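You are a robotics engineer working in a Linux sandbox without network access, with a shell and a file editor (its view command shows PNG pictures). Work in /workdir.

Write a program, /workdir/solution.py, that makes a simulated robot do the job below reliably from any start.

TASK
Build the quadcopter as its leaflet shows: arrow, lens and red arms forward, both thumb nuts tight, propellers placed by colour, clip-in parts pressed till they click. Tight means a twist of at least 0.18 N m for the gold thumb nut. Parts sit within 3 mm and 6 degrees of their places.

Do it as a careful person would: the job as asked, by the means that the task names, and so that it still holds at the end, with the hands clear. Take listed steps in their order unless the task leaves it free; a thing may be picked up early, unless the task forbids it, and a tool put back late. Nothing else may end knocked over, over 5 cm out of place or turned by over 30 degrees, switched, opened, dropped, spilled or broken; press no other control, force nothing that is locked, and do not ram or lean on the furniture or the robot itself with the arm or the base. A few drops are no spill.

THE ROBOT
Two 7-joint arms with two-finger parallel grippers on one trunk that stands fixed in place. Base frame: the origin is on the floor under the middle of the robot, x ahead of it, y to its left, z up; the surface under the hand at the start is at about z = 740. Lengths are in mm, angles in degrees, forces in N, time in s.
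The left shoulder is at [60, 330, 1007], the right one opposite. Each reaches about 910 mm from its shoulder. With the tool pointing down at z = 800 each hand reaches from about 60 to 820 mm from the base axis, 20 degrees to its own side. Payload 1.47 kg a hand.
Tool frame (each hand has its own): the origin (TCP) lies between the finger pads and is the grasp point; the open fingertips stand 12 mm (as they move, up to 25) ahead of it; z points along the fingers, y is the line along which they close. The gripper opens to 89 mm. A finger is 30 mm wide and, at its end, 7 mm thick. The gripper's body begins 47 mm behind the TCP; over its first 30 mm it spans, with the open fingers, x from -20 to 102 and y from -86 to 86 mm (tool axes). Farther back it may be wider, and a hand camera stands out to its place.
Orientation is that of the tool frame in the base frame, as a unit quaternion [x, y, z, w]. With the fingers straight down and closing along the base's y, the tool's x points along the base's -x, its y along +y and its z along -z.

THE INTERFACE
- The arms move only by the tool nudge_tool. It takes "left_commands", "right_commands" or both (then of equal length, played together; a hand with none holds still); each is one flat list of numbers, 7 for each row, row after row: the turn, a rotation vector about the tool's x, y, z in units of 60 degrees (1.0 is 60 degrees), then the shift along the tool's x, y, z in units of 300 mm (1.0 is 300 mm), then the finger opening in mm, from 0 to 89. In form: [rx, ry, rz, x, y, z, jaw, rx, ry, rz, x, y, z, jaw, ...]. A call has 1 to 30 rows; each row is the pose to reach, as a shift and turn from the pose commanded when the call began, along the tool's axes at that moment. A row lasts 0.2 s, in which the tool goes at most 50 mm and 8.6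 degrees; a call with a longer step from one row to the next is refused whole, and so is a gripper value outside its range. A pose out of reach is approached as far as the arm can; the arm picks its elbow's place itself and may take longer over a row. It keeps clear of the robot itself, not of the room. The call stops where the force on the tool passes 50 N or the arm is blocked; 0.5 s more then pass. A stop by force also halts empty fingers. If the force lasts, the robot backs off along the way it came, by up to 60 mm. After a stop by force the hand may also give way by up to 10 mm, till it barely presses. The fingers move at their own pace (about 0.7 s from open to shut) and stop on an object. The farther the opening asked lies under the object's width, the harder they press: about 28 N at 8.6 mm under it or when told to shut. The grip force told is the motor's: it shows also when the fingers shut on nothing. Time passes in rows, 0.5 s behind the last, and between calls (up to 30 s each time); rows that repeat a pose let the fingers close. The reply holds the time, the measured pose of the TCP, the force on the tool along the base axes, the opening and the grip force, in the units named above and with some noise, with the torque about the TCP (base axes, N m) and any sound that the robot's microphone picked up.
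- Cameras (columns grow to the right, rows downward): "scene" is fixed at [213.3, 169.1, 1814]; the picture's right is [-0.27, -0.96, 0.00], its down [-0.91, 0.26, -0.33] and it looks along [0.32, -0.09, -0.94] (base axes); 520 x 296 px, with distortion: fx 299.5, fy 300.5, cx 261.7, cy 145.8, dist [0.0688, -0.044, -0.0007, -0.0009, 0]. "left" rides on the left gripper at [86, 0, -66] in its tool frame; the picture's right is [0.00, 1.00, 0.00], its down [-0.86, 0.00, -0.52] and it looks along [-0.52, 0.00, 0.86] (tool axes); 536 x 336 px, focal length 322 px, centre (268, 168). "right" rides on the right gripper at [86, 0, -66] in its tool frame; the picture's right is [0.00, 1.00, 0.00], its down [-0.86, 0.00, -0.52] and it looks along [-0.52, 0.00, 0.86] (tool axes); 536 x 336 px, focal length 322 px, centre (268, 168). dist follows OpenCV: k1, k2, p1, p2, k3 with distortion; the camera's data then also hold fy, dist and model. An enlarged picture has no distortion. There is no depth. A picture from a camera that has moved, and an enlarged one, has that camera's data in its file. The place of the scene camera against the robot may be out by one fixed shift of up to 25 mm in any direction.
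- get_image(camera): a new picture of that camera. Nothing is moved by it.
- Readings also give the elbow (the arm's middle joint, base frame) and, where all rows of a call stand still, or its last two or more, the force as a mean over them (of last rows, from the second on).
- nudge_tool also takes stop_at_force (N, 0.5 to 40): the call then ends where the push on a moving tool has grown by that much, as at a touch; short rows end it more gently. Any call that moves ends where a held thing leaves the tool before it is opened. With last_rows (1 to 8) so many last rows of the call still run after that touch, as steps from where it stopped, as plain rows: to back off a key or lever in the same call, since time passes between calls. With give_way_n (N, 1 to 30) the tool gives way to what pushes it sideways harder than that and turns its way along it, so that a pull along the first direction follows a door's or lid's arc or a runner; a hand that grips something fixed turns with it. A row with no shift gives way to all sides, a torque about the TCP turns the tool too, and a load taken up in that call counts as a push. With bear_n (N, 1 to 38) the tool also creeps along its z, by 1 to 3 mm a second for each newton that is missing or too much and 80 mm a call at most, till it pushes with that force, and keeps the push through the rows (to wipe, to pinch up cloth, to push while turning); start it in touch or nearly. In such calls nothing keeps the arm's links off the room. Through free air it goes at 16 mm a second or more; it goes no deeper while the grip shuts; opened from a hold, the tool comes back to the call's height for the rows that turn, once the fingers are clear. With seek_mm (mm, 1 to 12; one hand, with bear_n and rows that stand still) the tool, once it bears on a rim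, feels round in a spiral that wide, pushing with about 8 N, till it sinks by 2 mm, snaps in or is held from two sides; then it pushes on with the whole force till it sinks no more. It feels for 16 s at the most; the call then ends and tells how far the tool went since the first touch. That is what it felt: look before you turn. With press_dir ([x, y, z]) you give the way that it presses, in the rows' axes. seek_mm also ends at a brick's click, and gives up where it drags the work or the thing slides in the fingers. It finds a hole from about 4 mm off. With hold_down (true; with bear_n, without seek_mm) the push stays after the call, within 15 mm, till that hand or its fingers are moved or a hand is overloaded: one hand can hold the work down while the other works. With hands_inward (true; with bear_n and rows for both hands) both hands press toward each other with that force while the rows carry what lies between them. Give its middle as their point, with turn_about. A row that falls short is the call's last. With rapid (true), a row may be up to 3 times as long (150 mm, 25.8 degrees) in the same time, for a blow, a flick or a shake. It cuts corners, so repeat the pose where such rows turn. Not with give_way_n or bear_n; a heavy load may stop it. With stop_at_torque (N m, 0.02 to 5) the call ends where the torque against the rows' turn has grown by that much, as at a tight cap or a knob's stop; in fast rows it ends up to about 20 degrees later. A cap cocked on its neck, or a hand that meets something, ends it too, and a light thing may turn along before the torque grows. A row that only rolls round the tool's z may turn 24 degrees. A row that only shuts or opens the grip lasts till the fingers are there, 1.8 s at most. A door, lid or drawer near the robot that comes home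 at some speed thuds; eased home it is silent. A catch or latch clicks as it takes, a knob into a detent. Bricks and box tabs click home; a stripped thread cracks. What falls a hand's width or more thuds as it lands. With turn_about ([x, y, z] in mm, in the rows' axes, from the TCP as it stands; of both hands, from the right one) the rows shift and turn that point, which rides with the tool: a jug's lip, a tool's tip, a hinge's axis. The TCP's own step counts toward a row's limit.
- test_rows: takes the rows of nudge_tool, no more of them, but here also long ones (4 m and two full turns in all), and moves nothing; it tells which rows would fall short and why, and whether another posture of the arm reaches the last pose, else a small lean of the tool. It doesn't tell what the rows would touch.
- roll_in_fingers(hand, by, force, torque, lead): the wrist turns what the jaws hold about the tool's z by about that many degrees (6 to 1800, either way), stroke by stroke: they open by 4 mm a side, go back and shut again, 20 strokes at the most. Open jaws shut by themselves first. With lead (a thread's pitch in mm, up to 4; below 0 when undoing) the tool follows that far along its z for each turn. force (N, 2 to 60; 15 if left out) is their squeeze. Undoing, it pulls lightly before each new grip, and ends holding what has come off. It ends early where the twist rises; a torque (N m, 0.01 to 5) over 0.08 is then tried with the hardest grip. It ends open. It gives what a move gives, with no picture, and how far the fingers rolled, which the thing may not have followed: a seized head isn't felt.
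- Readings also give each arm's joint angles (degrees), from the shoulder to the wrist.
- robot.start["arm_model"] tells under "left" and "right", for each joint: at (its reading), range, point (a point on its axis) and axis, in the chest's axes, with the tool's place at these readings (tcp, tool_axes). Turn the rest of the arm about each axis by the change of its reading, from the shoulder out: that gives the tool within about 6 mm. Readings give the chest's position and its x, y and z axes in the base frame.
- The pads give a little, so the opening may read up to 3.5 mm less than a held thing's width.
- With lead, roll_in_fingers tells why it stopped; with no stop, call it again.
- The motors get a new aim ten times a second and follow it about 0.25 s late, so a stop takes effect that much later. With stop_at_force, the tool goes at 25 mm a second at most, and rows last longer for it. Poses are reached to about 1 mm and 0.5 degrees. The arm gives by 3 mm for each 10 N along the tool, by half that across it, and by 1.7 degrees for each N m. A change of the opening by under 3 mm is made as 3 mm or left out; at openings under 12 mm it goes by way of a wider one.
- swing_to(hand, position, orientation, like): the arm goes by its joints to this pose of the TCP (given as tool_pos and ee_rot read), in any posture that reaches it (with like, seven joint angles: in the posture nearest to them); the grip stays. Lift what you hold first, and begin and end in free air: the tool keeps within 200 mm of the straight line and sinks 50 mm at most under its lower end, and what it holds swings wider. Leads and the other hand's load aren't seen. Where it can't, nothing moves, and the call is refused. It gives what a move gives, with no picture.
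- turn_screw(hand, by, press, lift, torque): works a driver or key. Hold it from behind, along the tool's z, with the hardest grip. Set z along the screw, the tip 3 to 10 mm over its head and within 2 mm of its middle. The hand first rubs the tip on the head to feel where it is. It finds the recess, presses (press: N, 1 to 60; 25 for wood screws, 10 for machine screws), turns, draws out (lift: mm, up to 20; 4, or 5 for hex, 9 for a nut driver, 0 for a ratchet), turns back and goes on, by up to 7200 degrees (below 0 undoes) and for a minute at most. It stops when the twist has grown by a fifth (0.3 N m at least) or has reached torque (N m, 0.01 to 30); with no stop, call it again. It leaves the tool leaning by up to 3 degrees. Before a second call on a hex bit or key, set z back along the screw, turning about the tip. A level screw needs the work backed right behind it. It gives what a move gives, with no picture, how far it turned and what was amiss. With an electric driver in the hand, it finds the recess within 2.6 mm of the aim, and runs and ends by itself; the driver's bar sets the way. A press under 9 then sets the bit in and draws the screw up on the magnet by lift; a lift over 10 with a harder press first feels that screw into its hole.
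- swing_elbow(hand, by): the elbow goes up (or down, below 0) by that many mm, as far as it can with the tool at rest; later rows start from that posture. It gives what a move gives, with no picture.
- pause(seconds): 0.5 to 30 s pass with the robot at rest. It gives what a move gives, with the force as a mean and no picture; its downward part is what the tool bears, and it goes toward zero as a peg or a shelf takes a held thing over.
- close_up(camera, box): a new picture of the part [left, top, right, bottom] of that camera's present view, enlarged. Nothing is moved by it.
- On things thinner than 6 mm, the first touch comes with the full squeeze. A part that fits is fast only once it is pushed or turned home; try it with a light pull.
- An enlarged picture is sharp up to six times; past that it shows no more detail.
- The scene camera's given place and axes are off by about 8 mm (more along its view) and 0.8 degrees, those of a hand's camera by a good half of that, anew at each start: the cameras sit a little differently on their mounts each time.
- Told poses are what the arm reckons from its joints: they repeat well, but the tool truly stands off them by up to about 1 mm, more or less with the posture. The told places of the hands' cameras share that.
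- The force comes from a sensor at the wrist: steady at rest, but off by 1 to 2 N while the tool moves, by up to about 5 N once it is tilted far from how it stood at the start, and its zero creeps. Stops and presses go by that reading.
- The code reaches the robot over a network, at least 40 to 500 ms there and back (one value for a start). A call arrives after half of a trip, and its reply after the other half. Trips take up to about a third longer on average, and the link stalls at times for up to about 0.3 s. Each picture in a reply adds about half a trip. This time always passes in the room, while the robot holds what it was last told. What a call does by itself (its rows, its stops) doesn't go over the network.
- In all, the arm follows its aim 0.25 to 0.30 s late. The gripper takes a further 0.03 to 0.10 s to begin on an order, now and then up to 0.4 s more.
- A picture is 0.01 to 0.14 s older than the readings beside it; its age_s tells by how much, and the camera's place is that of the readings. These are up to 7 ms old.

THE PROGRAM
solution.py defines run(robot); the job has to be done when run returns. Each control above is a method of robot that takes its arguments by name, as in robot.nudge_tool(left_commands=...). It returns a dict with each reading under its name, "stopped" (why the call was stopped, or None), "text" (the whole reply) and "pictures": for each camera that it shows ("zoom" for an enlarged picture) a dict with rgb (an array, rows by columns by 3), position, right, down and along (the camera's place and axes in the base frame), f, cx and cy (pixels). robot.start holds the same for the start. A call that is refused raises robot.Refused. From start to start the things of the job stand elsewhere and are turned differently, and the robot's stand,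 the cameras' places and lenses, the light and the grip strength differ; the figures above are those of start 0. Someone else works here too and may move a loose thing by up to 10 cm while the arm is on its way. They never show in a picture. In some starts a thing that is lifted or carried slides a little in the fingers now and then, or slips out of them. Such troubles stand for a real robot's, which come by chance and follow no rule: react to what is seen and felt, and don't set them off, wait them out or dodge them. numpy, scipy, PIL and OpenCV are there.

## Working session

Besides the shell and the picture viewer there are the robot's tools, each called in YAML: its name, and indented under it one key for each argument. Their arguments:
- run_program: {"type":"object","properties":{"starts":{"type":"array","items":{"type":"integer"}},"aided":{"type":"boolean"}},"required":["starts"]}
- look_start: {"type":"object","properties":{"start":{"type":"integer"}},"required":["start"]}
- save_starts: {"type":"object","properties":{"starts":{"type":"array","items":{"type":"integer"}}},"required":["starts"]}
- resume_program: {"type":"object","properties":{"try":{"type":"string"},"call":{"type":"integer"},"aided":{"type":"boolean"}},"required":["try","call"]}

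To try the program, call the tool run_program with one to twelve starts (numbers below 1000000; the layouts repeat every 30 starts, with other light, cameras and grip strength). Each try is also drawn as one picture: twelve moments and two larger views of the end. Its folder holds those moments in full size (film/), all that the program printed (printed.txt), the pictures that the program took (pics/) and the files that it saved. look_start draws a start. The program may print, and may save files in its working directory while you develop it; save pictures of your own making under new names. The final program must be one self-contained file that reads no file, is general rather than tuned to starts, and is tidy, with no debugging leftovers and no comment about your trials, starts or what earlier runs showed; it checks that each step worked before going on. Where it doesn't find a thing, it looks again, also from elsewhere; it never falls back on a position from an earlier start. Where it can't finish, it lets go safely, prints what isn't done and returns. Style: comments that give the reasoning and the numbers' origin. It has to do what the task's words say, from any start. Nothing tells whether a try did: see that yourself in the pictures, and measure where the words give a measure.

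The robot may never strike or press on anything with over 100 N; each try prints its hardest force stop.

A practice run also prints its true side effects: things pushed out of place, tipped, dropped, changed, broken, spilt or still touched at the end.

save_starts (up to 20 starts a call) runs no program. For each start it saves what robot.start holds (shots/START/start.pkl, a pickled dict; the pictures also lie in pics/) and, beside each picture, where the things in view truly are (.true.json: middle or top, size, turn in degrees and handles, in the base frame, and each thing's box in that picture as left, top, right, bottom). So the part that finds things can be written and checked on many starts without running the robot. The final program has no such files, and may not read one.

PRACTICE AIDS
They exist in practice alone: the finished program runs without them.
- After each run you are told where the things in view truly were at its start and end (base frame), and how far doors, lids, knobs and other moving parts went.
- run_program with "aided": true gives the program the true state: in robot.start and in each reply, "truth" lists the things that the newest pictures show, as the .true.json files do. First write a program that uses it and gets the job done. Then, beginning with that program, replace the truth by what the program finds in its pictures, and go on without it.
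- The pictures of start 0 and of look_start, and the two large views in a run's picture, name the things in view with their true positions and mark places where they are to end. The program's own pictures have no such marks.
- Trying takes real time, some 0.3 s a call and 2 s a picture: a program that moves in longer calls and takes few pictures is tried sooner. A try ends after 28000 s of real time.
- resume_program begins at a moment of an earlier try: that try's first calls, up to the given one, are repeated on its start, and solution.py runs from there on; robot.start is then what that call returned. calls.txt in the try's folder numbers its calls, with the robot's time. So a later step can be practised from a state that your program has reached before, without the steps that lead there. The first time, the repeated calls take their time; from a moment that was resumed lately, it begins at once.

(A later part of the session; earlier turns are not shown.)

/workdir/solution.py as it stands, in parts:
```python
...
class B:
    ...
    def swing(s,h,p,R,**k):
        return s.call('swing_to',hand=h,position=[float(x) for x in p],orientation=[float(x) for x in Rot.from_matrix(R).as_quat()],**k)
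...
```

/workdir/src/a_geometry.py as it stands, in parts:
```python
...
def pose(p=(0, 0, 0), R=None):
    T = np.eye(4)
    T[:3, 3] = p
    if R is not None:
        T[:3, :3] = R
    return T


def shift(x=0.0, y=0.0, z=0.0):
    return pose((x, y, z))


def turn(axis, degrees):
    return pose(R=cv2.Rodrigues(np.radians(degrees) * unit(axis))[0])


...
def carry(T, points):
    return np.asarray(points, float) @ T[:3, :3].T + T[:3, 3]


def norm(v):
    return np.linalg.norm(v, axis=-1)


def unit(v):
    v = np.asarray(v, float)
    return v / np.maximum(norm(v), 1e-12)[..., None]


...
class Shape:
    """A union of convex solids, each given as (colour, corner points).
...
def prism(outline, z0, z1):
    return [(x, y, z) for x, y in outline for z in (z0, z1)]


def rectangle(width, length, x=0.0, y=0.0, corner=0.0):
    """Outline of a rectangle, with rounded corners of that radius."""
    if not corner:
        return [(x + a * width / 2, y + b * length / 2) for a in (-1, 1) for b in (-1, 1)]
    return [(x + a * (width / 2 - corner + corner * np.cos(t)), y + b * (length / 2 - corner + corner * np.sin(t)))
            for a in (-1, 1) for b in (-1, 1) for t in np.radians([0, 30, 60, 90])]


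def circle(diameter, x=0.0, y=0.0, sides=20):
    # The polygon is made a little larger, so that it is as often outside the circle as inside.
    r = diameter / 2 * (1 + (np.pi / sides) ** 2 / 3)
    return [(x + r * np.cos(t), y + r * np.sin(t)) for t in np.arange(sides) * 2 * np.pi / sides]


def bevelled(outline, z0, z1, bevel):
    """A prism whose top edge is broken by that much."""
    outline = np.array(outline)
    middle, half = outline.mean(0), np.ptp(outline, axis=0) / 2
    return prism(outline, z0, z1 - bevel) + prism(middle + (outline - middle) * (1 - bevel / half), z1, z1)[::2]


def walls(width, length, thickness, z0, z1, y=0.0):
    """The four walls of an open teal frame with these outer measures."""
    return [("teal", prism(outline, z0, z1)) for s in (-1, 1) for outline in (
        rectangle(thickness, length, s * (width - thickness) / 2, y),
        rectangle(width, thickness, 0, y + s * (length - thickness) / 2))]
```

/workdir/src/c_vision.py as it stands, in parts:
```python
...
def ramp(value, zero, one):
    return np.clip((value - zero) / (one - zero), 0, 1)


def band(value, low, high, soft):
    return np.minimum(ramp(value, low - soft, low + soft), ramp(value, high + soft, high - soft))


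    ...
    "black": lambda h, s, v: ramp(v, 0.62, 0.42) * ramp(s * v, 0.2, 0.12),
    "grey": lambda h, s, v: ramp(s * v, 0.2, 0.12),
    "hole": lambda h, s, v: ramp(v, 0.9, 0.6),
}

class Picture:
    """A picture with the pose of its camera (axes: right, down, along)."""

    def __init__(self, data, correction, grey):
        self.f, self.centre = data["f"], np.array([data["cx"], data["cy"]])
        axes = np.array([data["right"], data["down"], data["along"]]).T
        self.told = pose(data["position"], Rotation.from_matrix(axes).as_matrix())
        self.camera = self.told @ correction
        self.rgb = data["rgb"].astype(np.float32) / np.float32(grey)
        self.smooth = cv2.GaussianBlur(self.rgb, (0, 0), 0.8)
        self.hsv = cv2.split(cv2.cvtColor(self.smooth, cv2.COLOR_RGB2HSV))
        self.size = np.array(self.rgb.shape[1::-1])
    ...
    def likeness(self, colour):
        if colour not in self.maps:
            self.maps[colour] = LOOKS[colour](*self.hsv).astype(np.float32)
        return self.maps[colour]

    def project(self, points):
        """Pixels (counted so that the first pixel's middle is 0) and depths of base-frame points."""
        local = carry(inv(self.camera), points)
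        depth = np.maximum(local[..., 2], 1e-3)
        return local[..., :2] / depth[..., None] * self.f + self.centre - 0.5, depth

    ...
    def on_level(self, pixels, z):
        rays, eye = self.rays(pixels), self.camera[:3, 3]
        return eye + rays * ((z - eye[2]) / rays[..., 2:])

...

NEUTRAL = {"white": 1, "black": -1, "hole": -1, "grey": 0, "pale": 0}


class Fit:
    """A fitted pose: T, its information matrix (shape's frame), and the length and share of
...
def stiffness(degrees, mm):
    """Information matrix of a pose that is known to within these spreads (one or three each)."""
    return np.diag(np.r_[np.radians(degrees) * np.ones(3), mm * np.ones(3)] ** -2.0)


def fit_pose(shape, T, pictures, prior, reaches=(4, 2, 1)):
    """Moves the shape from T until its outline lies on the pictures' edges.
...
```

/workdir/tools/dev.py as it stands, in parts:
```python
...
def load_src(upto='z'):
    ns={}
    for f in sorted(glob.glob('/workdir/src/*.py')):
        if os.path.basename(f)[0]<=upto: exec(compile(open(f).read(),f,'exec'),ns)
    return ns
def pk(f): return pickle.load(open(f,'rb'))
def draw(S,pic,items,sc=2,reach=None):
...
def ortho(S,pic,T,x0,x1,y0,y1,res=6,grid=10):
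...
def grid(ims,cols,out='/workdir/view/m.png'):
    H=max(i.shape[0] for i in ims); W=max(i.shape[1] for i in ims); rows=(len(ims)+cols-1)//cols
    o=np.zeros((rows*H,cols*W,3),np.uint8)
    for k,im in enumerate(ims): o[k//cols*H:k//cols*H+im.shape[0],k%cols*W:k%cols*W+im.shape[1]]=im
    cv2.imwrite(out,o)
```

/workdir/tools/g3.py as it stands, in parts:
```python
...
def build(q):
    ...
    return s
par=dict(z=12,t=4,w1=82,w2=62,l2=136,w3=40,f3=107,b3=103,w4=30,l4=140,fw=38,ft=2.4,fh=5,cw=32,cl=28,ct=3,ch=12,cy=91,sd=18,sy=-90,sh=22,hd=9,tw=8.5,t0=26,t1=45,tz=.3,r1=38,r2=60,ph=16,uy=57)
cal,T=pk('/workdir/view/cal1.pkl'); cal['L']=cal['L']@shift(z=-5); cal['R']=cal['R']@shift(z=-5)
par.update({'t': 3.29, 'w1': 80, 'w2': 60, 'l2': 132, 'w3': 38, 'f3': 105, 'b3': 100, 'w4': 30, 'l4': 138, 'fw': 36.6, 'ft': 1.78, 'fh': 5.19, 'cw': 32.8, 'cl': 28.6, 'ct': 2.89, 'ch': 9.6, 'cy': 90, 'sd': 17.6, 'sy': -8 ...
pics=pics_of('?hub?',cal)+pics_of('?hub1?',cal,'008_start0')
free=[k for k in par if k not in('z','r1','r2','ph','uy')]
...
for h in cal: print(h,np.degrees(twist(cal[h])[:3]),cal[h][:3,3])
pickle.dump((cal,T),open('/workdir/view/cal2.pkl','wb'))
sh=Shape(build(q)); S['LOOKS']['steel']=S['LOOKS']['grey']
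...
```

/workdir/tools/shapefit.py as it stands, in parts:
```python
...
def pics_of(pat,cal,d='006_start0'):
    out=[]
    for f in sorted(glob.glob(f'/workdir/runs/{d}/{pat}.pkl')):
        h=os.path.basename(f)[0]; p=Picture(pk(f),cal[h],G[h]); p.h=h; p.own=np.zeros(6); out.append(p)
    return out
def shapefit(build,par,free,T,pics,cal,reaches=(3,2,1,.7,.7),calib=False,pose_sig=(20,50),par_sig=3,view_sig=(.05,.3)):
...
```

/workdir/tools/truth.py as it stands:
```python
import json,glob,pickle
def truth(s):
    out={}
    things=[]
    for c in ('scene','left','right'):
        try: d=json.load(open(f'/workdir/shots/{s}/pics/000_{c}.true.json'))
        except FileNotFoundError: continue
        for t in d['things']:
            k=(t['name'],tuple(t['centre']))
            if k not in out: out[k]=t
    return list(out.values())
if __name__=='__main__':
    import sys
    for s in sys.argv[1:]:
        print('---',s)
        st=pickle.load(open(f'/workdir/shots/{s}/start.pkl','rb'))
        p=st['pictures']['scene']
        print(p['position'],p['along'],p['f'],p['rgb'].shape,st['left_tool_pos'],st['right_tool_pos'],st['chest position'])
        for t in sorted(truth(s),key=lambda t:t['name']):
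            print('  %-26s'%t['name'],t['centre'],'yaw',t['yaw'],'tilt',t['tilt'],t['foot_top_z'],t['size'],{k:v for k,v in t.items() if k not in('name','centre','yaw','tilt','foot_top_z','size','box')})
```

View /workdir/view/m.png

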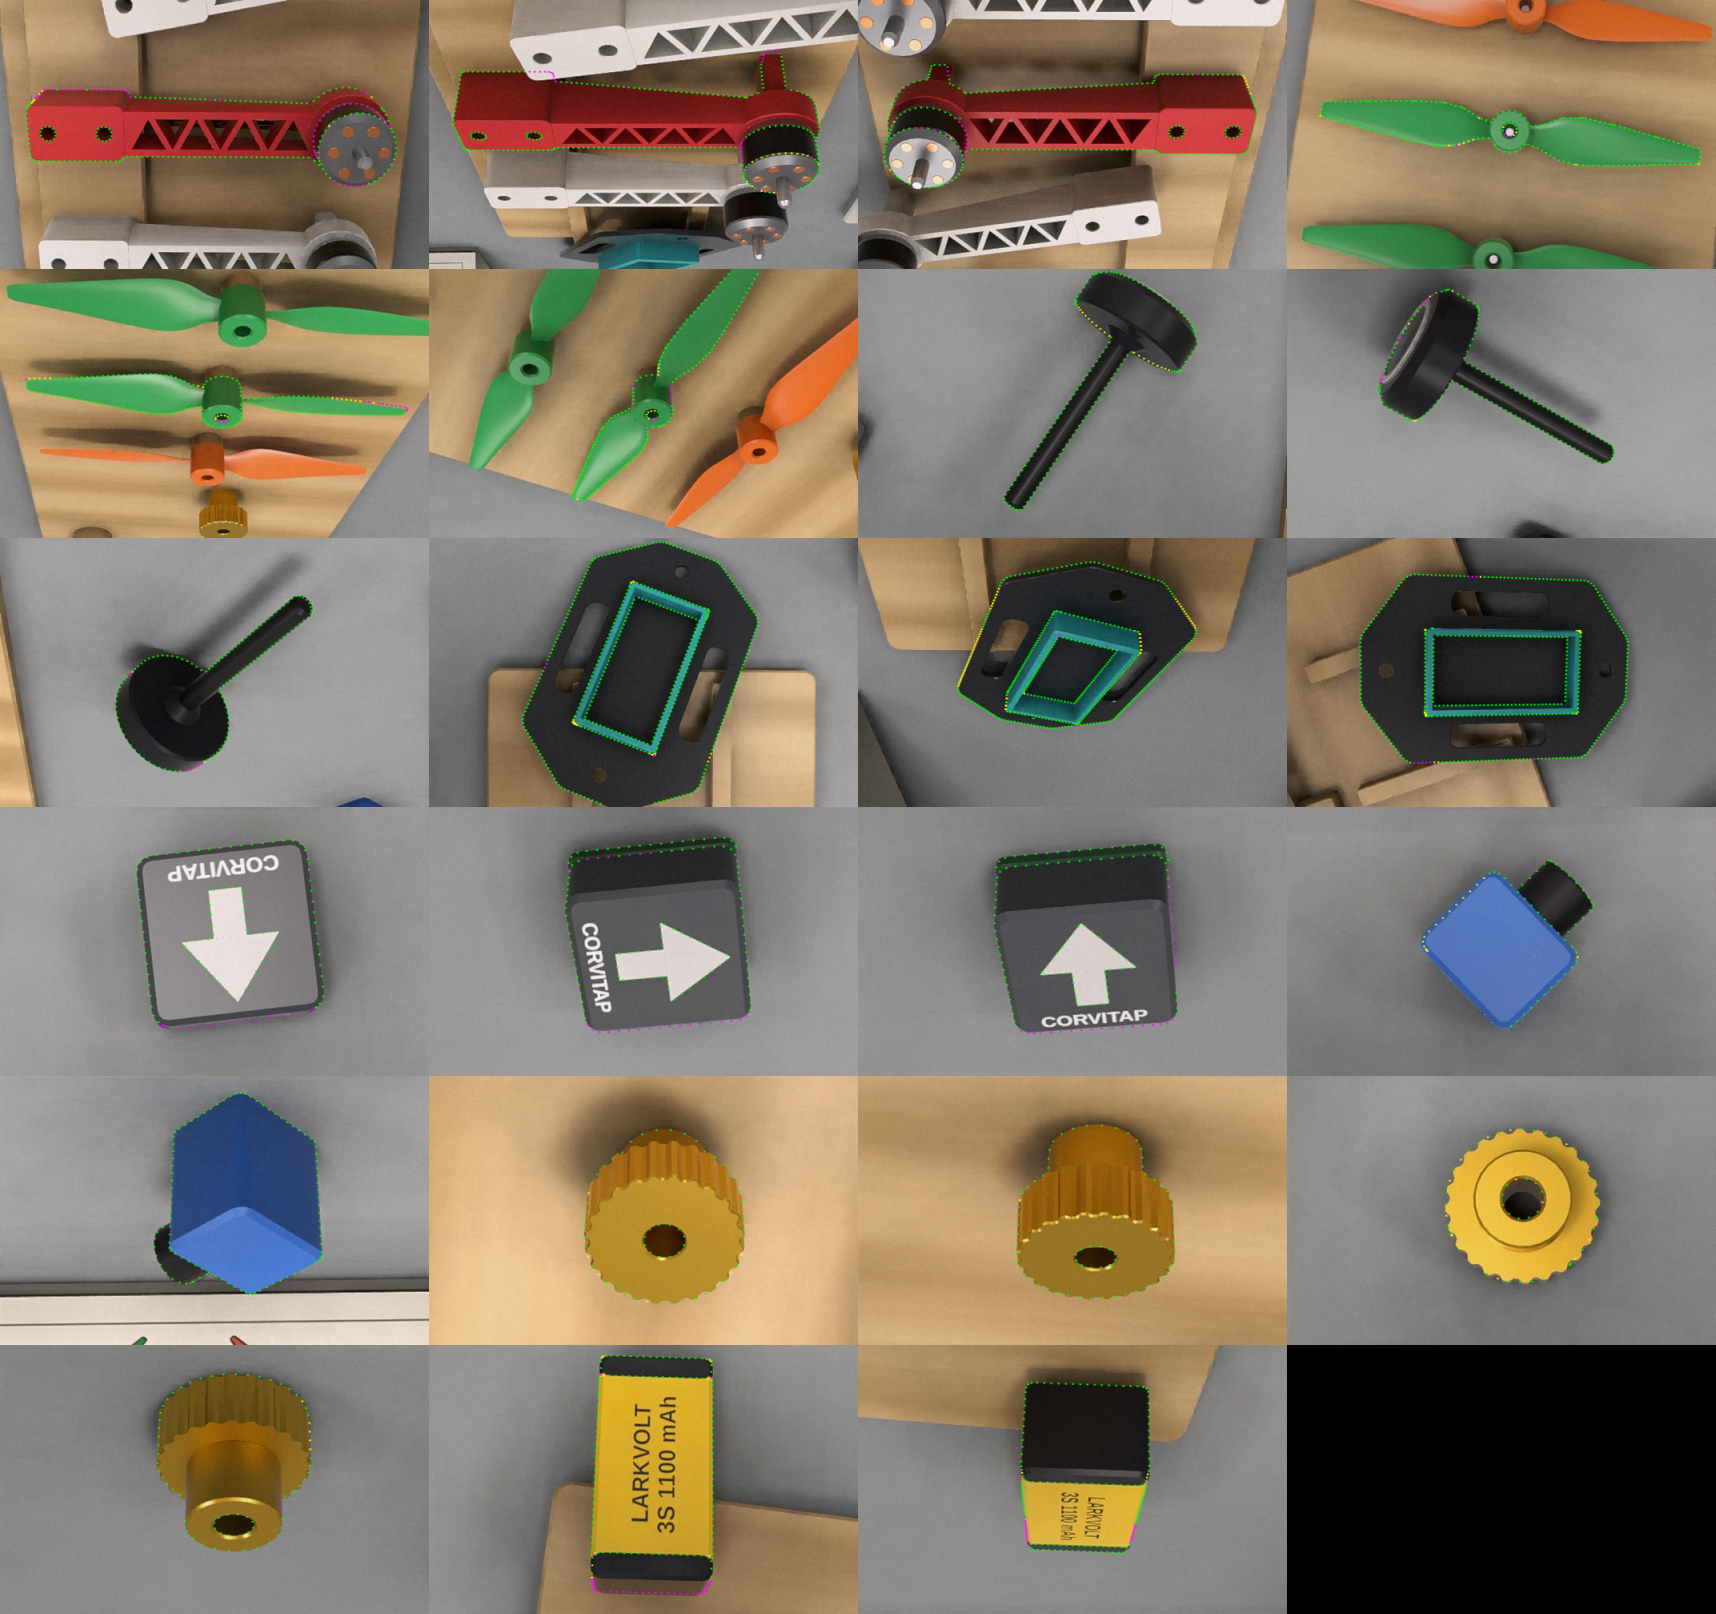

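```bash
cd /workdir/tools; export OMP_NUM_THREADS=1; cat > g6.py <<'E'
from shapefit import *
cal,Th=pk('/workdir/view/cal2.pkl')
def disc(d,z,x=0,y=0,n=12): return prism(circle(d,x,y,n),z,z+.02)
src=open('g3.py').read(); exec(src[src.index('def rot'):src.index('par=dict')])
par={'z':12,'t': 3.31, 'w1': 79.63, 'w2': 59.53, 'l2': 131.49, 'w3': 37.58, 'f3': 104.63, 'b3': 99.61, 'w4': 29.6, 'l4': 137.38, 'fw': 36.48, 'ft': 1.84, 'fh': 5.25, 'cw': 32.66, 'cl': 28.46, 'ct': 2.94, 'ch': 9.46, 'cy': 89.89, 'sd': 17.65, 'sy': -86.89, 'sh': 21.2, 'hd': 8.27, 'tw': 8.28, 't0': 25.74, 't1': 44.4, 'tz': 0.84,'r1':37.5,'r2':58.5,'uy':56,'ph':16,'pd':3.2,'ud':4.5,'uh':47}
def b2(q):
    s=[t for t in build(q) if t[0]!='steel']
    for a in (45,135,225,315):
        for r in (q['r1'],q['r2']): s.append(('white',disc(q['pd'],12+q['ph'],r*np.cos(np.radians(a)),r*np.sin(np.radians(a)))))
    for y in (-1,1): s.append(('white',disc(q['ud'],q['uh'],0,y*q['uy'])))
    return s
pics=pics_of('?hub[0-6]',cal)+pics_of('?hub1?',cal,'008_start0')
q,T,_=shapefit(b2,par,['r1','r2','uy','ph','pd','ud','uh'],Th,pics,cal,reaches=(1.5,1,.7,.5))
# fingers
MOUNT=pose([86.4,0,-66.1],np.array([[0,-0.8559,-0.5171],[1,0,0],[0,-0.5171,0.8559]]))
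ims=[]
for k,v in ((0,turn(Y,90)),(1,turn(Y,90)),(2,turn(X,90)@turn(Z,90))):
    d=pk(f'/workdir/runs/008_start0/Rgrip{k}.pkl'); p=Picture(d,cal['R'],(90,90,90)); Tt=pose(*d['other'])
    ims.append(ortho(S,p,Tt@v,-40,230,-110,130,2.2,20))
for k in (0,1):
    d=pk(f'/workdir/runs/008_start0/Rgripz{k}.pkl'); p=Picture(d,cal['R'],(70,70,70)); Tt=pose(*d['other'])
    ims.append(ortho(S,p,Tt@shift(x=8)@turn(Y,90),-30,90,-5,95,4.8,10))
d=pk(f'/workdir/runs/008_start0/Rgripz3.pkl'); p=Picture(d,cal['R'],(70,70,70)); Tt=pose(*d['other'])
ims.append(ortho(S,p,Tt@shift(y=17)@turn(X,90)@turn(Z,90),-90,30,-50,50,4.8,10))
grid(ims,3)
E
python3 g6.py
```

```text
{'r1': 37.43, 'r2': 58.44, 'uy': 55.96, 'ph': 17.07, 'pd': 3.26, 'ud': 4.35, 'uh': 48.6}
T [593.25  53.59 740.29] yaw 105.97 z [-0.0016, 0.0006, 1.0] mad [0.1, 0.09, 0.11, 0.13, 0.1, 0.09, 0.09, 0.11, 0.09, 0.15, 0.11, 0.1, 0.09, 0.08, 0.07, 0.07, 0.08, 0.09]
view shifts rms [0.29 0.38 0.25] [0.05 0.04 0.02]
```

View /workdir/view/m.png

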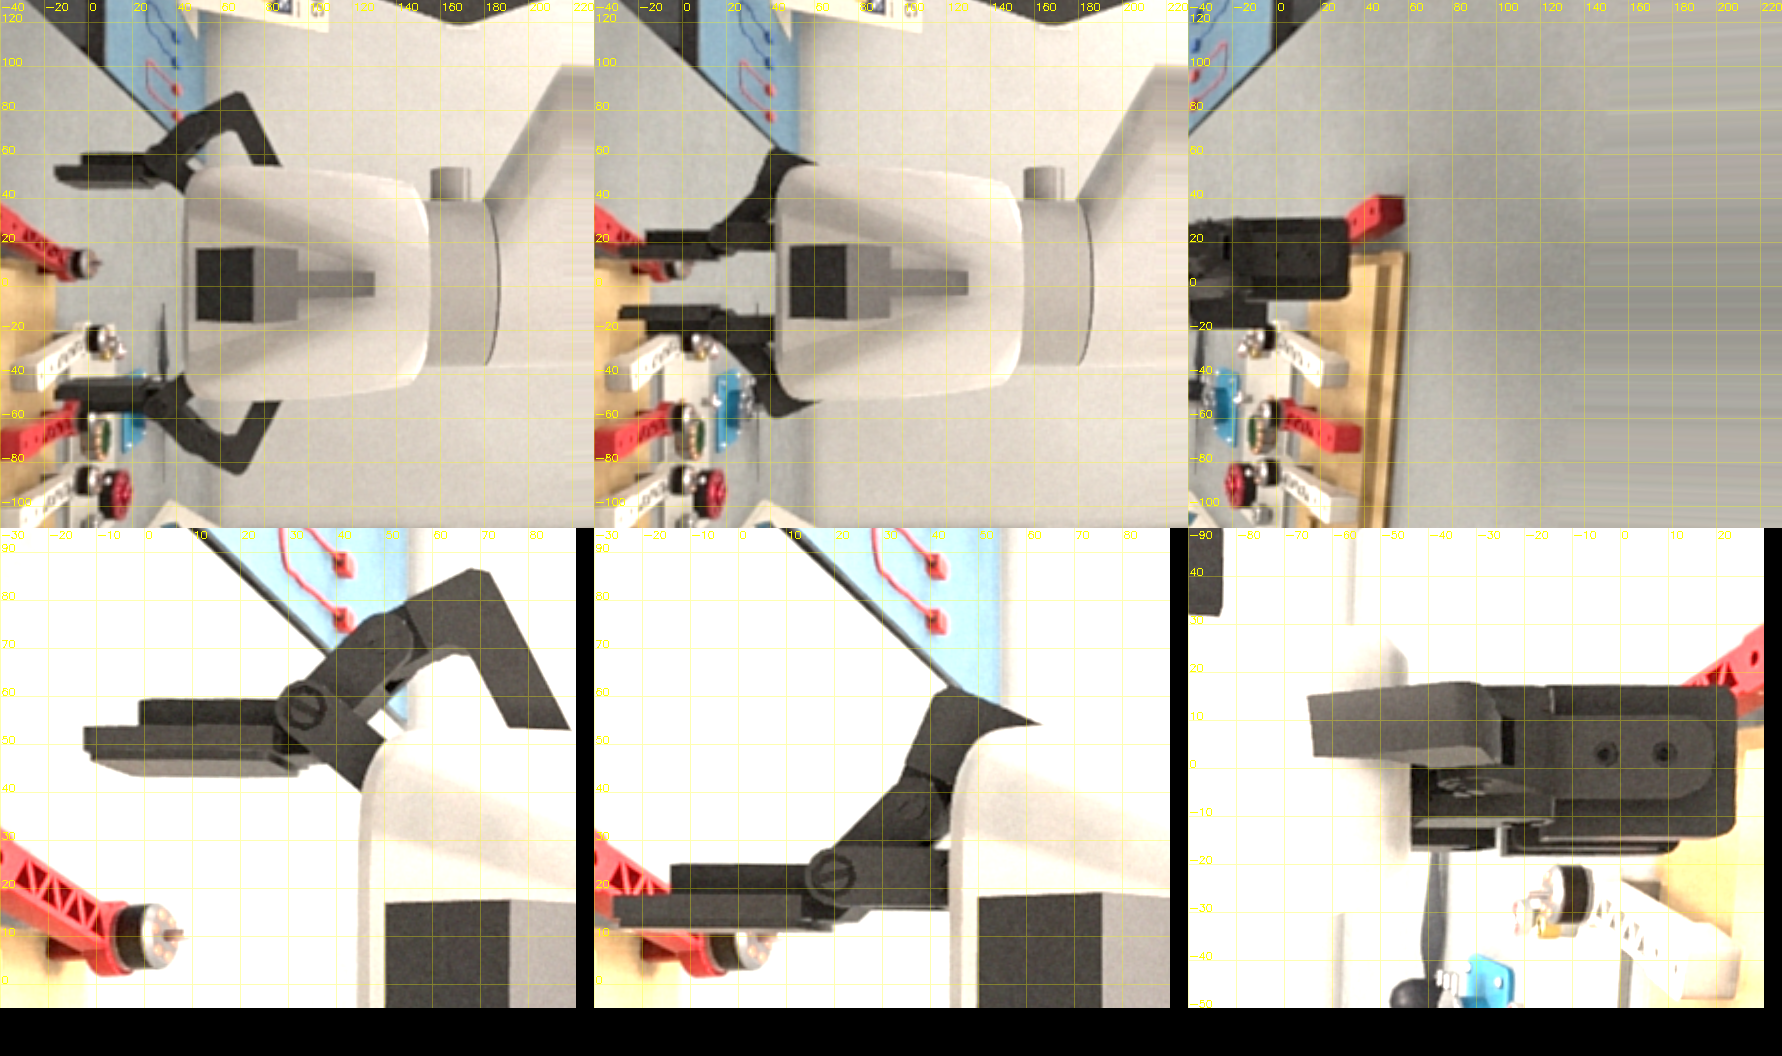

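```bash
cd /workdir
cat > src/b_parts.py <<'E'


# ---------------------------------------------------------------------------
# The kit. All measures were taken from enlarged pictures of its parts. Each part's z points up
# and its y forward when it is in place, and its origin lies in its underside.
# ---------------------------------------------------------------------------
def disc(diameter, z, x=0.0, y=0.0):
    """A hole's mouth, as a flat mark."""
    return "hole", prism(circle(diameter, x, y, 12), z, z + 0.02)


def level(outline, z):
    return [(x, y, z) for x, y in outline]


def hub_solids():
    plate = [prism(outline, 8.6, 12) for outline in (
        rectangle(79.8, 60), rectangle(59.7, 131.7, corner=4), rectangle(37.7, 204.6, 0, 2.5, 4))]
    plate += [carry(turn(Z, a), prism(rectangle(29.7, 137.6, corner=4), 8.6, 12)) for a in (45, -45)]
    pins = [carry(turn(Z, a), prism(circle(5, r, 0, 8), 12, 29)) for a in (45, 135, 225, 315) for r in (37.5, 58.5)]
    studs = [prism(circle(6, 0, y, 8), 12, 48.5) for y in (-56, 56)]
    return ([("black", solid) for solid in plate] + [("steel", solid) for solid in pins + studs]
            + walls(36.55, 36.55, 1.85, 12, 17.3) + walls(32.7, 28.5, 2.95, 12, 21.5, 90)
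            + [("teal", prism(circle(17.7, 0, -87), 12, 33.2)), disc(8.3, 33.2, 0, -87),
               ("white", prism([(-8.3, 25.8), (8.3, 25.8), (0, 44.5)], 12, 12.8)),
               ("foot", prism(rectangle(14, 186), 0, 8.6))])


def arm_solids(colour):
    """x runs outward; the holes at -62.5 and -41.5 go on the pins, the motor stands at 50."""
    beam = prism([(-34.6, -9), (-34.6, 9)], 15, 34) + prism([(38, -9), (38, 9)], 22.6, 34)
    return [(colour, prism(rectangle(35.2, 21.9, -52.2, 0, 2), 12.1, 34)), (colour, beam),
            (colour, prism(circle(31.6, 50), 23.5, 34)), ("foot", prism(rectangle(8, 10, 51), 0, 23.5)),
            ("steel", prism(circle(26, 50), 34, 37.6)), ("black", prism(circle(27.4, 50), 37.6, 48.9)),
            ("pale", prism(circle(27.4, 50), 48.9, 49.7) + level(circle(22.7, 50), 52.4)),
            ("steel", prism(circle(5, 50, 0, 8), 52.4, 62)), disc(5.7, 34, -62.5), disc(5.7, 34, -41.5)]


def propeller_solids(colour, hand):
    """The blades lie along x, 2 mm under the hub's middle; hand is the sense of their pitch."""
    stations = [(7, 6.4, 4), (13, 9, 4.6), (20, 15.9, 6.3), (28, 18.3, 5.5), (40, 16.2, 3.6), (58, 10.9, 1.6),
                (76, 5.7, 0.7)]  # radius, chord, rise across the chord
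    cuts = [[(r, u * chord / 2, 5.55 + hand * u * rise / 2 + v / 2) for u in (-1, 1) for v in (-1, 1)]
            for r, chord, rise in stations]
    blades = [(colour, carry(turn(Z, a), cuts[i] + cuts[i + 1])) for a in (0, 180) for i in range(len(cuts) - 1)]
    return [(colour, bevelled(circle(15), 0, 15, 0.6)), disc(5.4, 15), disc(5.4, -0.02)] + blades


def plate_solids():
    corners = [(45.9, 43.5), (44.2, 47), (17.3, 66.8), (14.3, 67.8)]
    outline = [(a * x, b * y) for a in (-1, 1) for b in (-1, 1) for x, y in corners]
    return [("black", prism(outline, 0, 3))] + walls(41.05, 74.9, 3.1, 3, 14)


def controller_solids():
    return [("dark", bevelled(rectangle(31.9, 31.9, corner=3), 2.5, 16, 1)),
            ("board", prism(rectangle(32.2, 32.2, corner=3), 0, 2.5)),
            ("white", prism([(-9.2, 0.9), (9.2, 0.9), (0, 13.1)], 16, 16.02)),
            ("white", prism(rectangle(6.2, 9, 0, -3.6), 16, 16.02))]


def battery_solids():
    def piece(width, height, y0, y1):
        return carry(shift(z=13) @ turn(X, -90), prism(rectangle(width, height, corner=2), y0, y1))
    return [("gold", piece(34.3, 26.4, -27, 27)), ("black", piece(33.7, 26, 27, 33.8)),
            ("black", piece(33.7, 26, -33.8, -27))]


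def camera_solids():
    lens = carry(shift(z=20.5) @ turn(X, -90), prism(circle(13.8), 10, 20.8))
    return [("blue", bevelled(rectangle(25.7, 21.7, corner=2), 0, 30.2, 1)), ("black", lens)]


def nut_solids():
    return [("gold", prism(circle(25.7), 12, 21.7)), ("gold", prism(circle(15.9), 0.2, 12)),
            disc(6.6, 21.7), disc(6.6, 0.18)]


def mast_solids():
    return [("black", prism(circle(7.5, sides=12), 1, 71) + level(circle(5.5, sides=12), 0)),
            ("black", level(circle(7.5, sides=12), 66.6) + level(circle(15.2, sides=12), 71.1)),
            ("black", prism(circle(43.6), 71.1, 81.4) + level(circle(37.7), 84.4))]


class Kind:
    """A kind of part.

    key: the colour by which it is first noticed. rests: the part's directions that can point up
    when it lies still, the usual one first. folds: how many turns about z look the same (0 for a
    round part). pinches: where fingers can take it, as (middle, closing direction, width).
    """

    def __init__(self, name, solids, key, count, rests, folds, pinches=()):
        self.name, self.shape, self.key, self.count = name, Shape(solids), key, count
        self.rests, self.folds, self.pinches = [unit(up) for up in rests], folds, pinches


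ARM_PINCHES = [((x, 0, 27), Y, 18) for x in (-19, 0, 18)] + [((-52, 0, 25), Y, 22), ((50, 0, 30), Y, 32)]
PROPELLER_PINCHES = [((0, 0, 7.5), Y, 15), ((0, 0, 7.5), Z, 15), ((30, 0, 5.5), Y, 18), ((-30, 0, 5.5), Y, 18)]
HUB = Kind("hub plate", hub_solids(), "teal", 1, [Z], 1, [((0, 0, 10.3), X, 80)])
PLATE = Kind("top plate", plate_solids(), "teal", 1, [Z], 2)
RED_ARM = Kind("red arm", arm_solids("red"), "red", 2, [Z, Y, -Y], 1, ARM_PINCHES)
WHITE_ARM = Kind("white arm", arm_solids("white"), "white", 2, [Z, Y, -Y], 1, ARM_PINCHES)
ORANGE = Kind("orange propeller", propeller_solids("orange", -1), "orange", 2, [Z, Y, -Z], 2, PROPELLER_PINCHES)
GREEN = Kind("green propeller", propeller_solids("green", 1), "green", 2, [Z, Y, -Z], 2, PROPELLER_PINCHES)
BATTERY = Kind("battery", battery_solids(), "gold", 1, [Z, X], 2)
NUT = Kind("thumb nut", nut_solids(), "gold", 2, [Z, -Z, X], 0)
CAMERA = Kind("nose camera", camera_solids(), "blue", 1, [Z, X, -X, Y, -Y, -Z], 1)
MAST = Kind("GPS mast", mast_solids(), "black", 1, [X, (1, 0, 0.25), -Z], 0)
CONTROLLER = Kind("flight controller", controller_solids(), "white", 1, [Z], 1)
# Large things come first, so that their pixels are not taken for small ones.
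KINDS = [HUB, PLATE, RED_ARM, WHITE_ARM, ORANGE, GREEN, BATTERY, NUT, CAMERA, MAST, CONTROLLER]


# ---------------------------------------------------------------------------
# The hand, in the tool frame
# ---------------------------------------------------------------------------
LENS = pose((86.4, 0, -66.1), Rotation.from_matrix([[0, -0.8559, -0.5171], [1, 0, 0], [0, -0.5171, 0.8559]]).as_matrix())


def tip_reach(opening):
    """How far the fingertips stand ahead of the TCP; felt by touching the bench."""
    return float(np.interp(opening, [0, 20, 35, 50, 70, 89], [24.6, 25, 24.3, 22.5, 18.2, 12]))


def finger_solids(opening):
    """Pad, its backing and the links of both fingers."""
    tip, half = tip_reach(opening), opening / 2
    elbow = np.interp(opening, [0, 20, 89], [56, 62, 88]), np.interp(opening, [0, 20, 89], [-38, -42, -68])
    solids = []
    for s in (-1, 1):
        solids += [prism(rectangle(30, 7, 0, s * (half + 3.5)), tip - 40, tip),
                   prism(rectangle(18, 6.5, 0, s * (half + 10.2)), tip - 40, tip - 8),
                   prism(rectangle(30, 17, 0, s * (half + 8.5)), tip - 54, tip - 39),
                   [(x, s * y, z) for x in (-11, 11) for y, z in (
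                       (half + 17, tip - 42), (half + 5, tip - 50), elbow, (50, -88))]]
    return [("black", solid) for solid in solids]


def hand_solids(opening):
    """The fingers, the gripper's body with its plug, the camera on its stalk, and the wrist."""
    body = level(rectangle(44, 106), -46) + level(rectangle(76, 100), -155)
    stalk = prism(rectangle(36, 30, 88), -92, -50) + level(rectangle(10, 12, 35), -140)
    return finger_solids(opening) + [("body", solid) for solid in (
        body, stalk, prism(rectangle(30, 32, -42), -118, -82), prism(circle(100, sides=8), -290, -155))]
E
python3 - <<'E'
s=open('/workdir/src/c_vision.py').read()
s=s.replace('''    "grey": lambda h, s, v: ramp(s * v, 0.2, 0.12),
''','''    "dark": lambda h, s, v: ramp(v, 1.15, 0.7) * ramp(s * v, 0.2, 0.12),
    "wood": lambda h, s, v: band(h, 24, 50, 4) * ramp(s, 0.18, 0.3) * ramp(v, 0.3, 0.5),
''').replace('''

NEUTRAL = {"white": 1, "black": -1, "hole": -1, "grey": 0, "pale": 0}
''','').replace('''}


class Picture''','''}
# Greys: whether they are brighter or darker than what lies round them.
NEUTRAL = {"white": 1, "black": -1, "dark": -1, "hole": -1, "pale": 0}
# What a pixel of that colour counts when a whole part is matched; unlisted colours count 1.
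TELLING = {"black": 0.6, "dark": 0.4, "pale": 0, "hole": 0, "steel": 0, "foot": 0, "board": 0}


class Picture''')
s+='''

def paint(shape, T, picture, scale, values, canvas, origin=(0, 0)):
    """Draws a shape's solids, lowest first, each with the value of its colour."""
    eye = picture.camera[:3, 3]
    corners = [carry(T, points) for _, points in shape.solids]
    ends = np.cumsum([len(points) for points in corners])
    pixels = np.split((picture.project(np.vstack(corners))[0] + 0.5) * scale - 0.5 - origin, ends[:-1])
    toward = unit(unit(eye - T[:3, 3]) + 2 * Z)
    for i in np.argsort([points.mean(0) @ toward for points in corners]):
        if shape.colours[i] in values:
            hull = cv2.convexHull(np.clip(pixels[i] * 16, -1e6, 1e6).astype(np.int32))
            cv2.fillConvexPoly(canvas, hull, values[shape.colours[i]], shift=4)
    return canvas


def cover(picture, items, margin):
    """Mask of the pixels that these (shape, pose) pairs hide, widened by margin pixels."""
    mask = np.zeros(picture.size[::-1], np.uint8)
    for shape, T in items:
        if carry(inv(picture.camera) @ T, shape.middle)[2] > 20:
            paint(shape, T, picture, 1.0, dict.fromkeys(shape.colours, 1), mask)
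    return cv2.dilate(mask, np.ones((2 * margin + 1,) * 2, np.uint8))


def lying(kind, up, yaw, x, y, floor):
    """The pose of a part that rests on the floor with its middle over (x, y)."""
    T = turn(Z, yaw) @ swing(up, Z)
    T[:3, 3] = np.array([x, y, 0]) - carry(T, kind.shape.middle)
    T[2, 3] += floor - carry(T, kind.shape.points)[:, 2].min()
    return T


def match_coarse(kind, picture, spot, radius, floor, hidden, rests):
    """Tries a kind in all its rests and headings within radius of a spot.

    Each try is drawn and slid over the picture's colours at 1.5 mm to the pixel. Returned are
    (score, pose, rest's number), best first; a score is the area in mm2 that fits less the area
    that doesn't.
    """
    centre, depth = picture.project(np.array([spot[0], spot[1], floor + 15]))
    scale = min(1.0, depth / picture.f / 1.5)
    mm = depth / picture.f / scale
    slack, half = int(radius / mm) + 1, int(kind.shape.radius * 1.2 / mm) + 4
    origin = np.round((centre + 0.5) * scale - 0.5) - half
    colours = [colour for colour in dict.fromkeys(kind.shape.colours) if TELLING.get(colour, 1)]
    values = {colour: colours.index(colour) + 1 if colour in colours else 255 for colour in kind.shape.colours}
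    window = np.float32([[scale, 0, (scale - 1) / 2 - origin[0] + slack], [0, scale, (scale - 1) / 2 - origin[1] + slack]])
    votes = []
    for colour in colours:
        vote = (2 * picture.likeness(colour) - 0.8) * (1 - hidden) * np.float32(TELLING.get(colour, 1))
        vote = cv2.blur(vote, (round(1 / scale),) * 2)
        votes.append(cv2.warpAffine(vote, window, (2 * (half + slack) + 1,) * 2))
    tries = []
    for number, up in enumerate(rests):
        upright = abs(up[2]) > 0.99
        span = 360 if not upright else 360 / kind.folds if kind.folds else 1
        for yaw in np.arange(0, span, np.clip(400 / kind.shape.radius, 5, 15)):
            T = lying(kind, up, yaw, spot[0], spot[1], floor)
            labels = paint(kind.shape, T, picture, scale, values, np.zeros((2 * half + 1,) * 2, np.uint8), origin)
            x, y, w, h = cv2.boundingRect(labels)
            if not w:
                continue
            score = sum(cv2.matchTemplate(vote[y:y + h + 2 * slack, x:x + w + 2 * slack],
                                          (labels[y:y + h, x:x + w] == i + 1).astype(np.float32), cv2.TM_CCORR)
                        for i, vote in enumerate(votes))
            _, best, _, place = cv2.minMaxLoc(score)
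            middle = carry(T, kind.shape.middle)
            moved = picture.on_level(picture.project(middle)[0] + (np.array(place) - slack) / scale, middle[2])
            tries.append((best * mm ** 2, pose(moved - middle) @ T, number))
    return sorted(tries, key=lambda entry: -entry[0])


def loose_prior(T, degrees, mm, height):
    """Information of a pose whose height is known better than its place on the bench."""
    up = T[2, :3]
    prior = stiffness(degrees, mm)
    prior[3:, 3:] += np.outer(up, up) / height ** 2
    return prior


def recognise(kind, pictures, spot, radius, floor, hidden, rests=None):
    """The best fit of a kind near a spot, or None. The first picture is the one searched."""
    tries = match_coarse(kind, pictures[0], spot, radius, floor, hidden, kind.rests if rests is None else rests)
    best, taken = None, []
    for score, T, rest in tries:
        if score < 0.6 * tries[0][0] or score < 20 or len(taken) >= 7:
            break
        alike = [other for other, number in taken if number == rest]
        if len(alike) >= (2 if rest else 3) or any(gap(T, other)[1] < 40 for other in alike):
            continue
        taken.append((T, rest))
        fit = fit_pose(kind.shape, T, pictures, loose_prior(T, 6, 8, 3), (6, 4, 2.5, 1.5, 1))
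        # An unusual rest has to fit clearly better than the usual one.
        fit.merit = fit.share * np.sqrt(fit.matched) * (0.93 if rest else 1)
        if best is None or fit.merit > best.merit:
            best = fit
    return best


def spots_of(picture, colour, hidden, floor):
    """Places on the bench where the picture shows a patch of that colour, largest first."""
    mm = (picture.camera[2, 3] - floor) / picture.f
    mask = ((picture.likeness(colour) > 0.5) & (hidden == 0)).astype(np.uint8)
    joined = cv2.morphologyEx(mask, cv2.MORPH_CLOSE, np.ones((int(4 / mm) + 1,) * 2, np.uint8))
    _, _, stats, middles = cv2.connectedComponentsWithStats(joined)
    areas = stats[1:, cv2.CC_STAT_AREA] * mm ** 2
    return [picture.on_level(middles[1 + i], floor + 15) for i in np.argsort(-areas) if 50 < areas[i] < 7000]
'''
open('/workdir/src/c_vision.py','w').write(s)
E
cat > tools/t1.py <<'E'
from dev import *
S=load_src('c'); globals().update({k:v for k,v in S.items() if k[:2]!='__'})
from truth import truth
import time
NM={HUB:'hub',PLATE:'top plate',RED_ARM:'red motor',WHITE_ARM:'white motor',ORANGE:'orange',GREEN:'green',BATTERY:'battery',NUT:'gold thumb',CAMERA:'nose',MAST:'gps',CONTROLLER:'flight'}
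FING=Shape(finger_solids(89))
def grey_of(rgb):
    a=rgb.reshape(-1,3).astype(float); k=((a.max(1)-a.min(1))<.25*a.max(1))&(a.max(1)>70); return np.median(a[k],0)
for s in map(int,sys.argv[1:]):
    t0=time.time(); pics=[]
    for h in('left','right'):
        ds=[pk(f'/workdir/runs/007_start{s}/sv_{h}{k}.pkl') for k in(0,1)]; g=grey_of(ds[0]['rgb'])
        for d in ds:
            p=Picture(d,np.eye(4),g); p.blockers=[(FING,p.camera@inv(LENS))]; p.hid=cover(p,p.blockers,12); pics.append(p)
    found=[]; tr=truth(s); line=[]
    for kind in KINDS:
        c=[]
        for p in pics:
            for sp in spots_of(p,kind.key,p.hid,744):
                if not(230<sp[0]<1000 and abs(sp[1])<640): continue
                f=recognise(kind,[p],sp,max(20,kind.shape.radius*.8),744,p.hid,kind.rests[:2])
                if f: c.append(f)
        c.sort(key=lambda f:-f.merit); acc=[]
        for f in c:
            m=carry(f.T,kind.shape.middle)
            if all(norm(m-carry(a.T,kind.shape.middle))>22 for a in acc): acc.append(f)
        txt=''
        for i,f in enumerate(acc[:kind.count+1]):
            m=carry(f.T,kind.shape.middle); d=min(norm(m-t['centre']) for t in tr if NM[kind] in t['name'])
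            txt+=f" {'|' if i==kind.count else ''}{f.merit:.0f}/{f.share:.2f}"+(f'({d:.0f}!)' if d>12 and i<kind.count else '')
            if i<kind.count:
                found.append((kind.shape,f.T))
                for p in pics: p.hid|=cover(p,[found[-1]],3)
        line.append(kind.name.split()[0][:4]+txt)
    print(s,round(time.time()-t0),'; '.join(line))
    grid([draw(S,p,found,1.4) for p in (pics[1],pics[3],pics[0],pics[2])],2)
E
cd tools; export OMP_NUM_THREADS=1; python3 t1.py 0 1 2 3 4 5 > /tmp/a.txt & python3 t1.py 6 7 8 9 10 11; wait; cat /tmp/a.txt
```

```text
6 12 hub 18/0.68 |3/0.39; top 29/0.99 |3/0.39; red 10/0.88 8/0.57 |3/1.00; whit 6/0.44(54!) 6/0.48(55!) |2/0.21; oran 14/0.84 14/0.83; gree 16/0.95 14/0.84; batt 12/0.78; thum 9/0.99 8/0.86; nose 9/0.86; GPS 12/0.88 |7/0.57; flig 9/0.77 |2/0.25
7 11 hub 19/0.69 |2/0.15; top 28/0.99; red 13/0.72 11/0.63 |3/1.00; whit 15/0.79 11/0.66 |0/0.09; oran 14/0.82 7/0.58 |1/0.17; gree 18/0.97(14!) 17/0.94; batt 11/0.76; thum 8/0.93; nose 12/0.98; GPS 14/0.97(16!) |6/0.64; flig 11/0.84
8 12 hub 21/0.78 |1/0.12; top 20/0.79; red 14/0.74 8/0.53 |3/1.00; whit 11/0.68 10/0.92 |2/0.32; oran 18/0.96 15/0.85; gree 17/0.95 16/0.88(14!); batt 11/0.74; thum 10/1.00 10/1.00; nose 11/0.98; GPS 16/1.00 |5/0.90; flig 4/0.48 |2/0.26
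9 7 hub 20/0.77 |1/0.09; top 27/0.99; red 16/0.83 15/0.81; whit 15/0.80 13/0.72 |2/0.21; oran 17/0.95 14/0.85 |2/0.75; gree 17/0.93; batt 10/0.90; thum 10/0.99 6/0.70; nose 11/0.98 |1/0.24; GPS 15/0.96 |7/0.96; flig 11/0.84 |2/0.27
10 9 hub 21/0.71 |1/0.11; top 28/0.98; red 14/0.76 8/0.58; whit 14/0.77 4/0.33(236!) |3/0.28; oran 18/0.99 14/0.82 |2/0.29; gree 17/0.99 15/0.88 |1/0.24; batt 9/0.64; thum; nose 11/0.97; GPS 16/1.00 |8/0.86; flig 13/0.94 |1/0.20
11 9 hub 23/0.88 |1/0.11; top 28/0.97; red 16/0.83(12!) 9/0.57 |3/0.32; whit 13/0.71 8/0.83(37!) |7/0.53; oran 17/0.96 9/0.64; gree 18/0.97 16/0.90; batt 11/0.75; thum 8/0.91 6/0.76; nose 10/0.93; GPS 14/0.98(15!) |3/0.85; flig 7/0.62 |2/0.31
0 11 hub 21/0.76 |1/0.12; top 28/0.99 |3/0.29; red 13/0.73 13/0.71; whit 12/0.69 7/0.51 |6/0.49; oran 16/0.91 14/0.84 |3/0.39; gree 16/0.91 2/0.30(871!) |1/0.26; batt 7/0.56; thum 4/0.58 0/0.00(362!); nose 11/0.95; GPS 14/0.99(13!) |6/0.58; flig 8/0.68 |2/0.24
1 10 hub 22/0.75 |1/0.10; top 27/0.95(14!); red 13/0.72 11/0.64 |3/0.39; whit 11/0.65 6/0.47(15!) |5/0.47; oran 18/0.96 15/0.85 |0/0.00; gree 18/0.96; batt 14/0.86 |1/0.33; thum 10/1.00 9/0.95 |3/0.73; nose 9/0.87; GPS 15/0.96 |6/0.71; flig 13/0.97 |2/0.28
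2 9 hub 25/0.80 |3/0.77; top 26/0.93; red 12/0.96 12/0.68 |2/0.20; whit 13/0.73 13/0.71 |5/0.44; oran 18/0.99 15/0.86 |2/0.73; gree 17/0.95 17/0.93; batt 11/0.74; thum 10/0.99 8/0.94; nose 11/0.98; GPS 15/0.99 |6/0.80; flig 10/0.79 |4/0.65
3 9 hub 20/0.75 |1/0.11; top 24/0.88; red 12/0.71 11/0.66; whit 12/0.69 12/0.71 |5/0.44; oran 18/0.97 15/0.85 |3/0.38; gree 17/0.93 2/0.31(831!); batt; thum 6/0.76; nose 5/0.59; GPS 13/0.89 |4/0.70; flig 11/0.93 |2/0.35
4 13 hub 20/0.84(15!) |1/0.09; top 19/0.77 |2/0.19; red 13/0.71 11/0.65 |3/0.35; whit 13/0.73 13/0.71 |5/0.61; oran 18/0.99 17/0.94; gree 17/0.95 17/0.94; batt 12/0.80; thum 10/0.99 8/0.84; nose 9/0.91; GPS 14/0.93 |6/0.52; flig 13/0.98(20!) |11/0.87
5 8 hub 25/0.79 |2/0.16; top 28/0.99(13!); red 10/0.61 9/0.58(16!); whit 13/0.74 3/0.32(404!) |2/0.30; oran 18/1.00 16/0.91 |3/0.40; gree 18/0.98 18/0.96 |2/0.27; batt 16/0.94; thum 10/1.00 9/0.97; nose 8/0.80(13!); GPS 13/0.90 |6/0.64; flig 12/0.92(18!) |10/0.83
```

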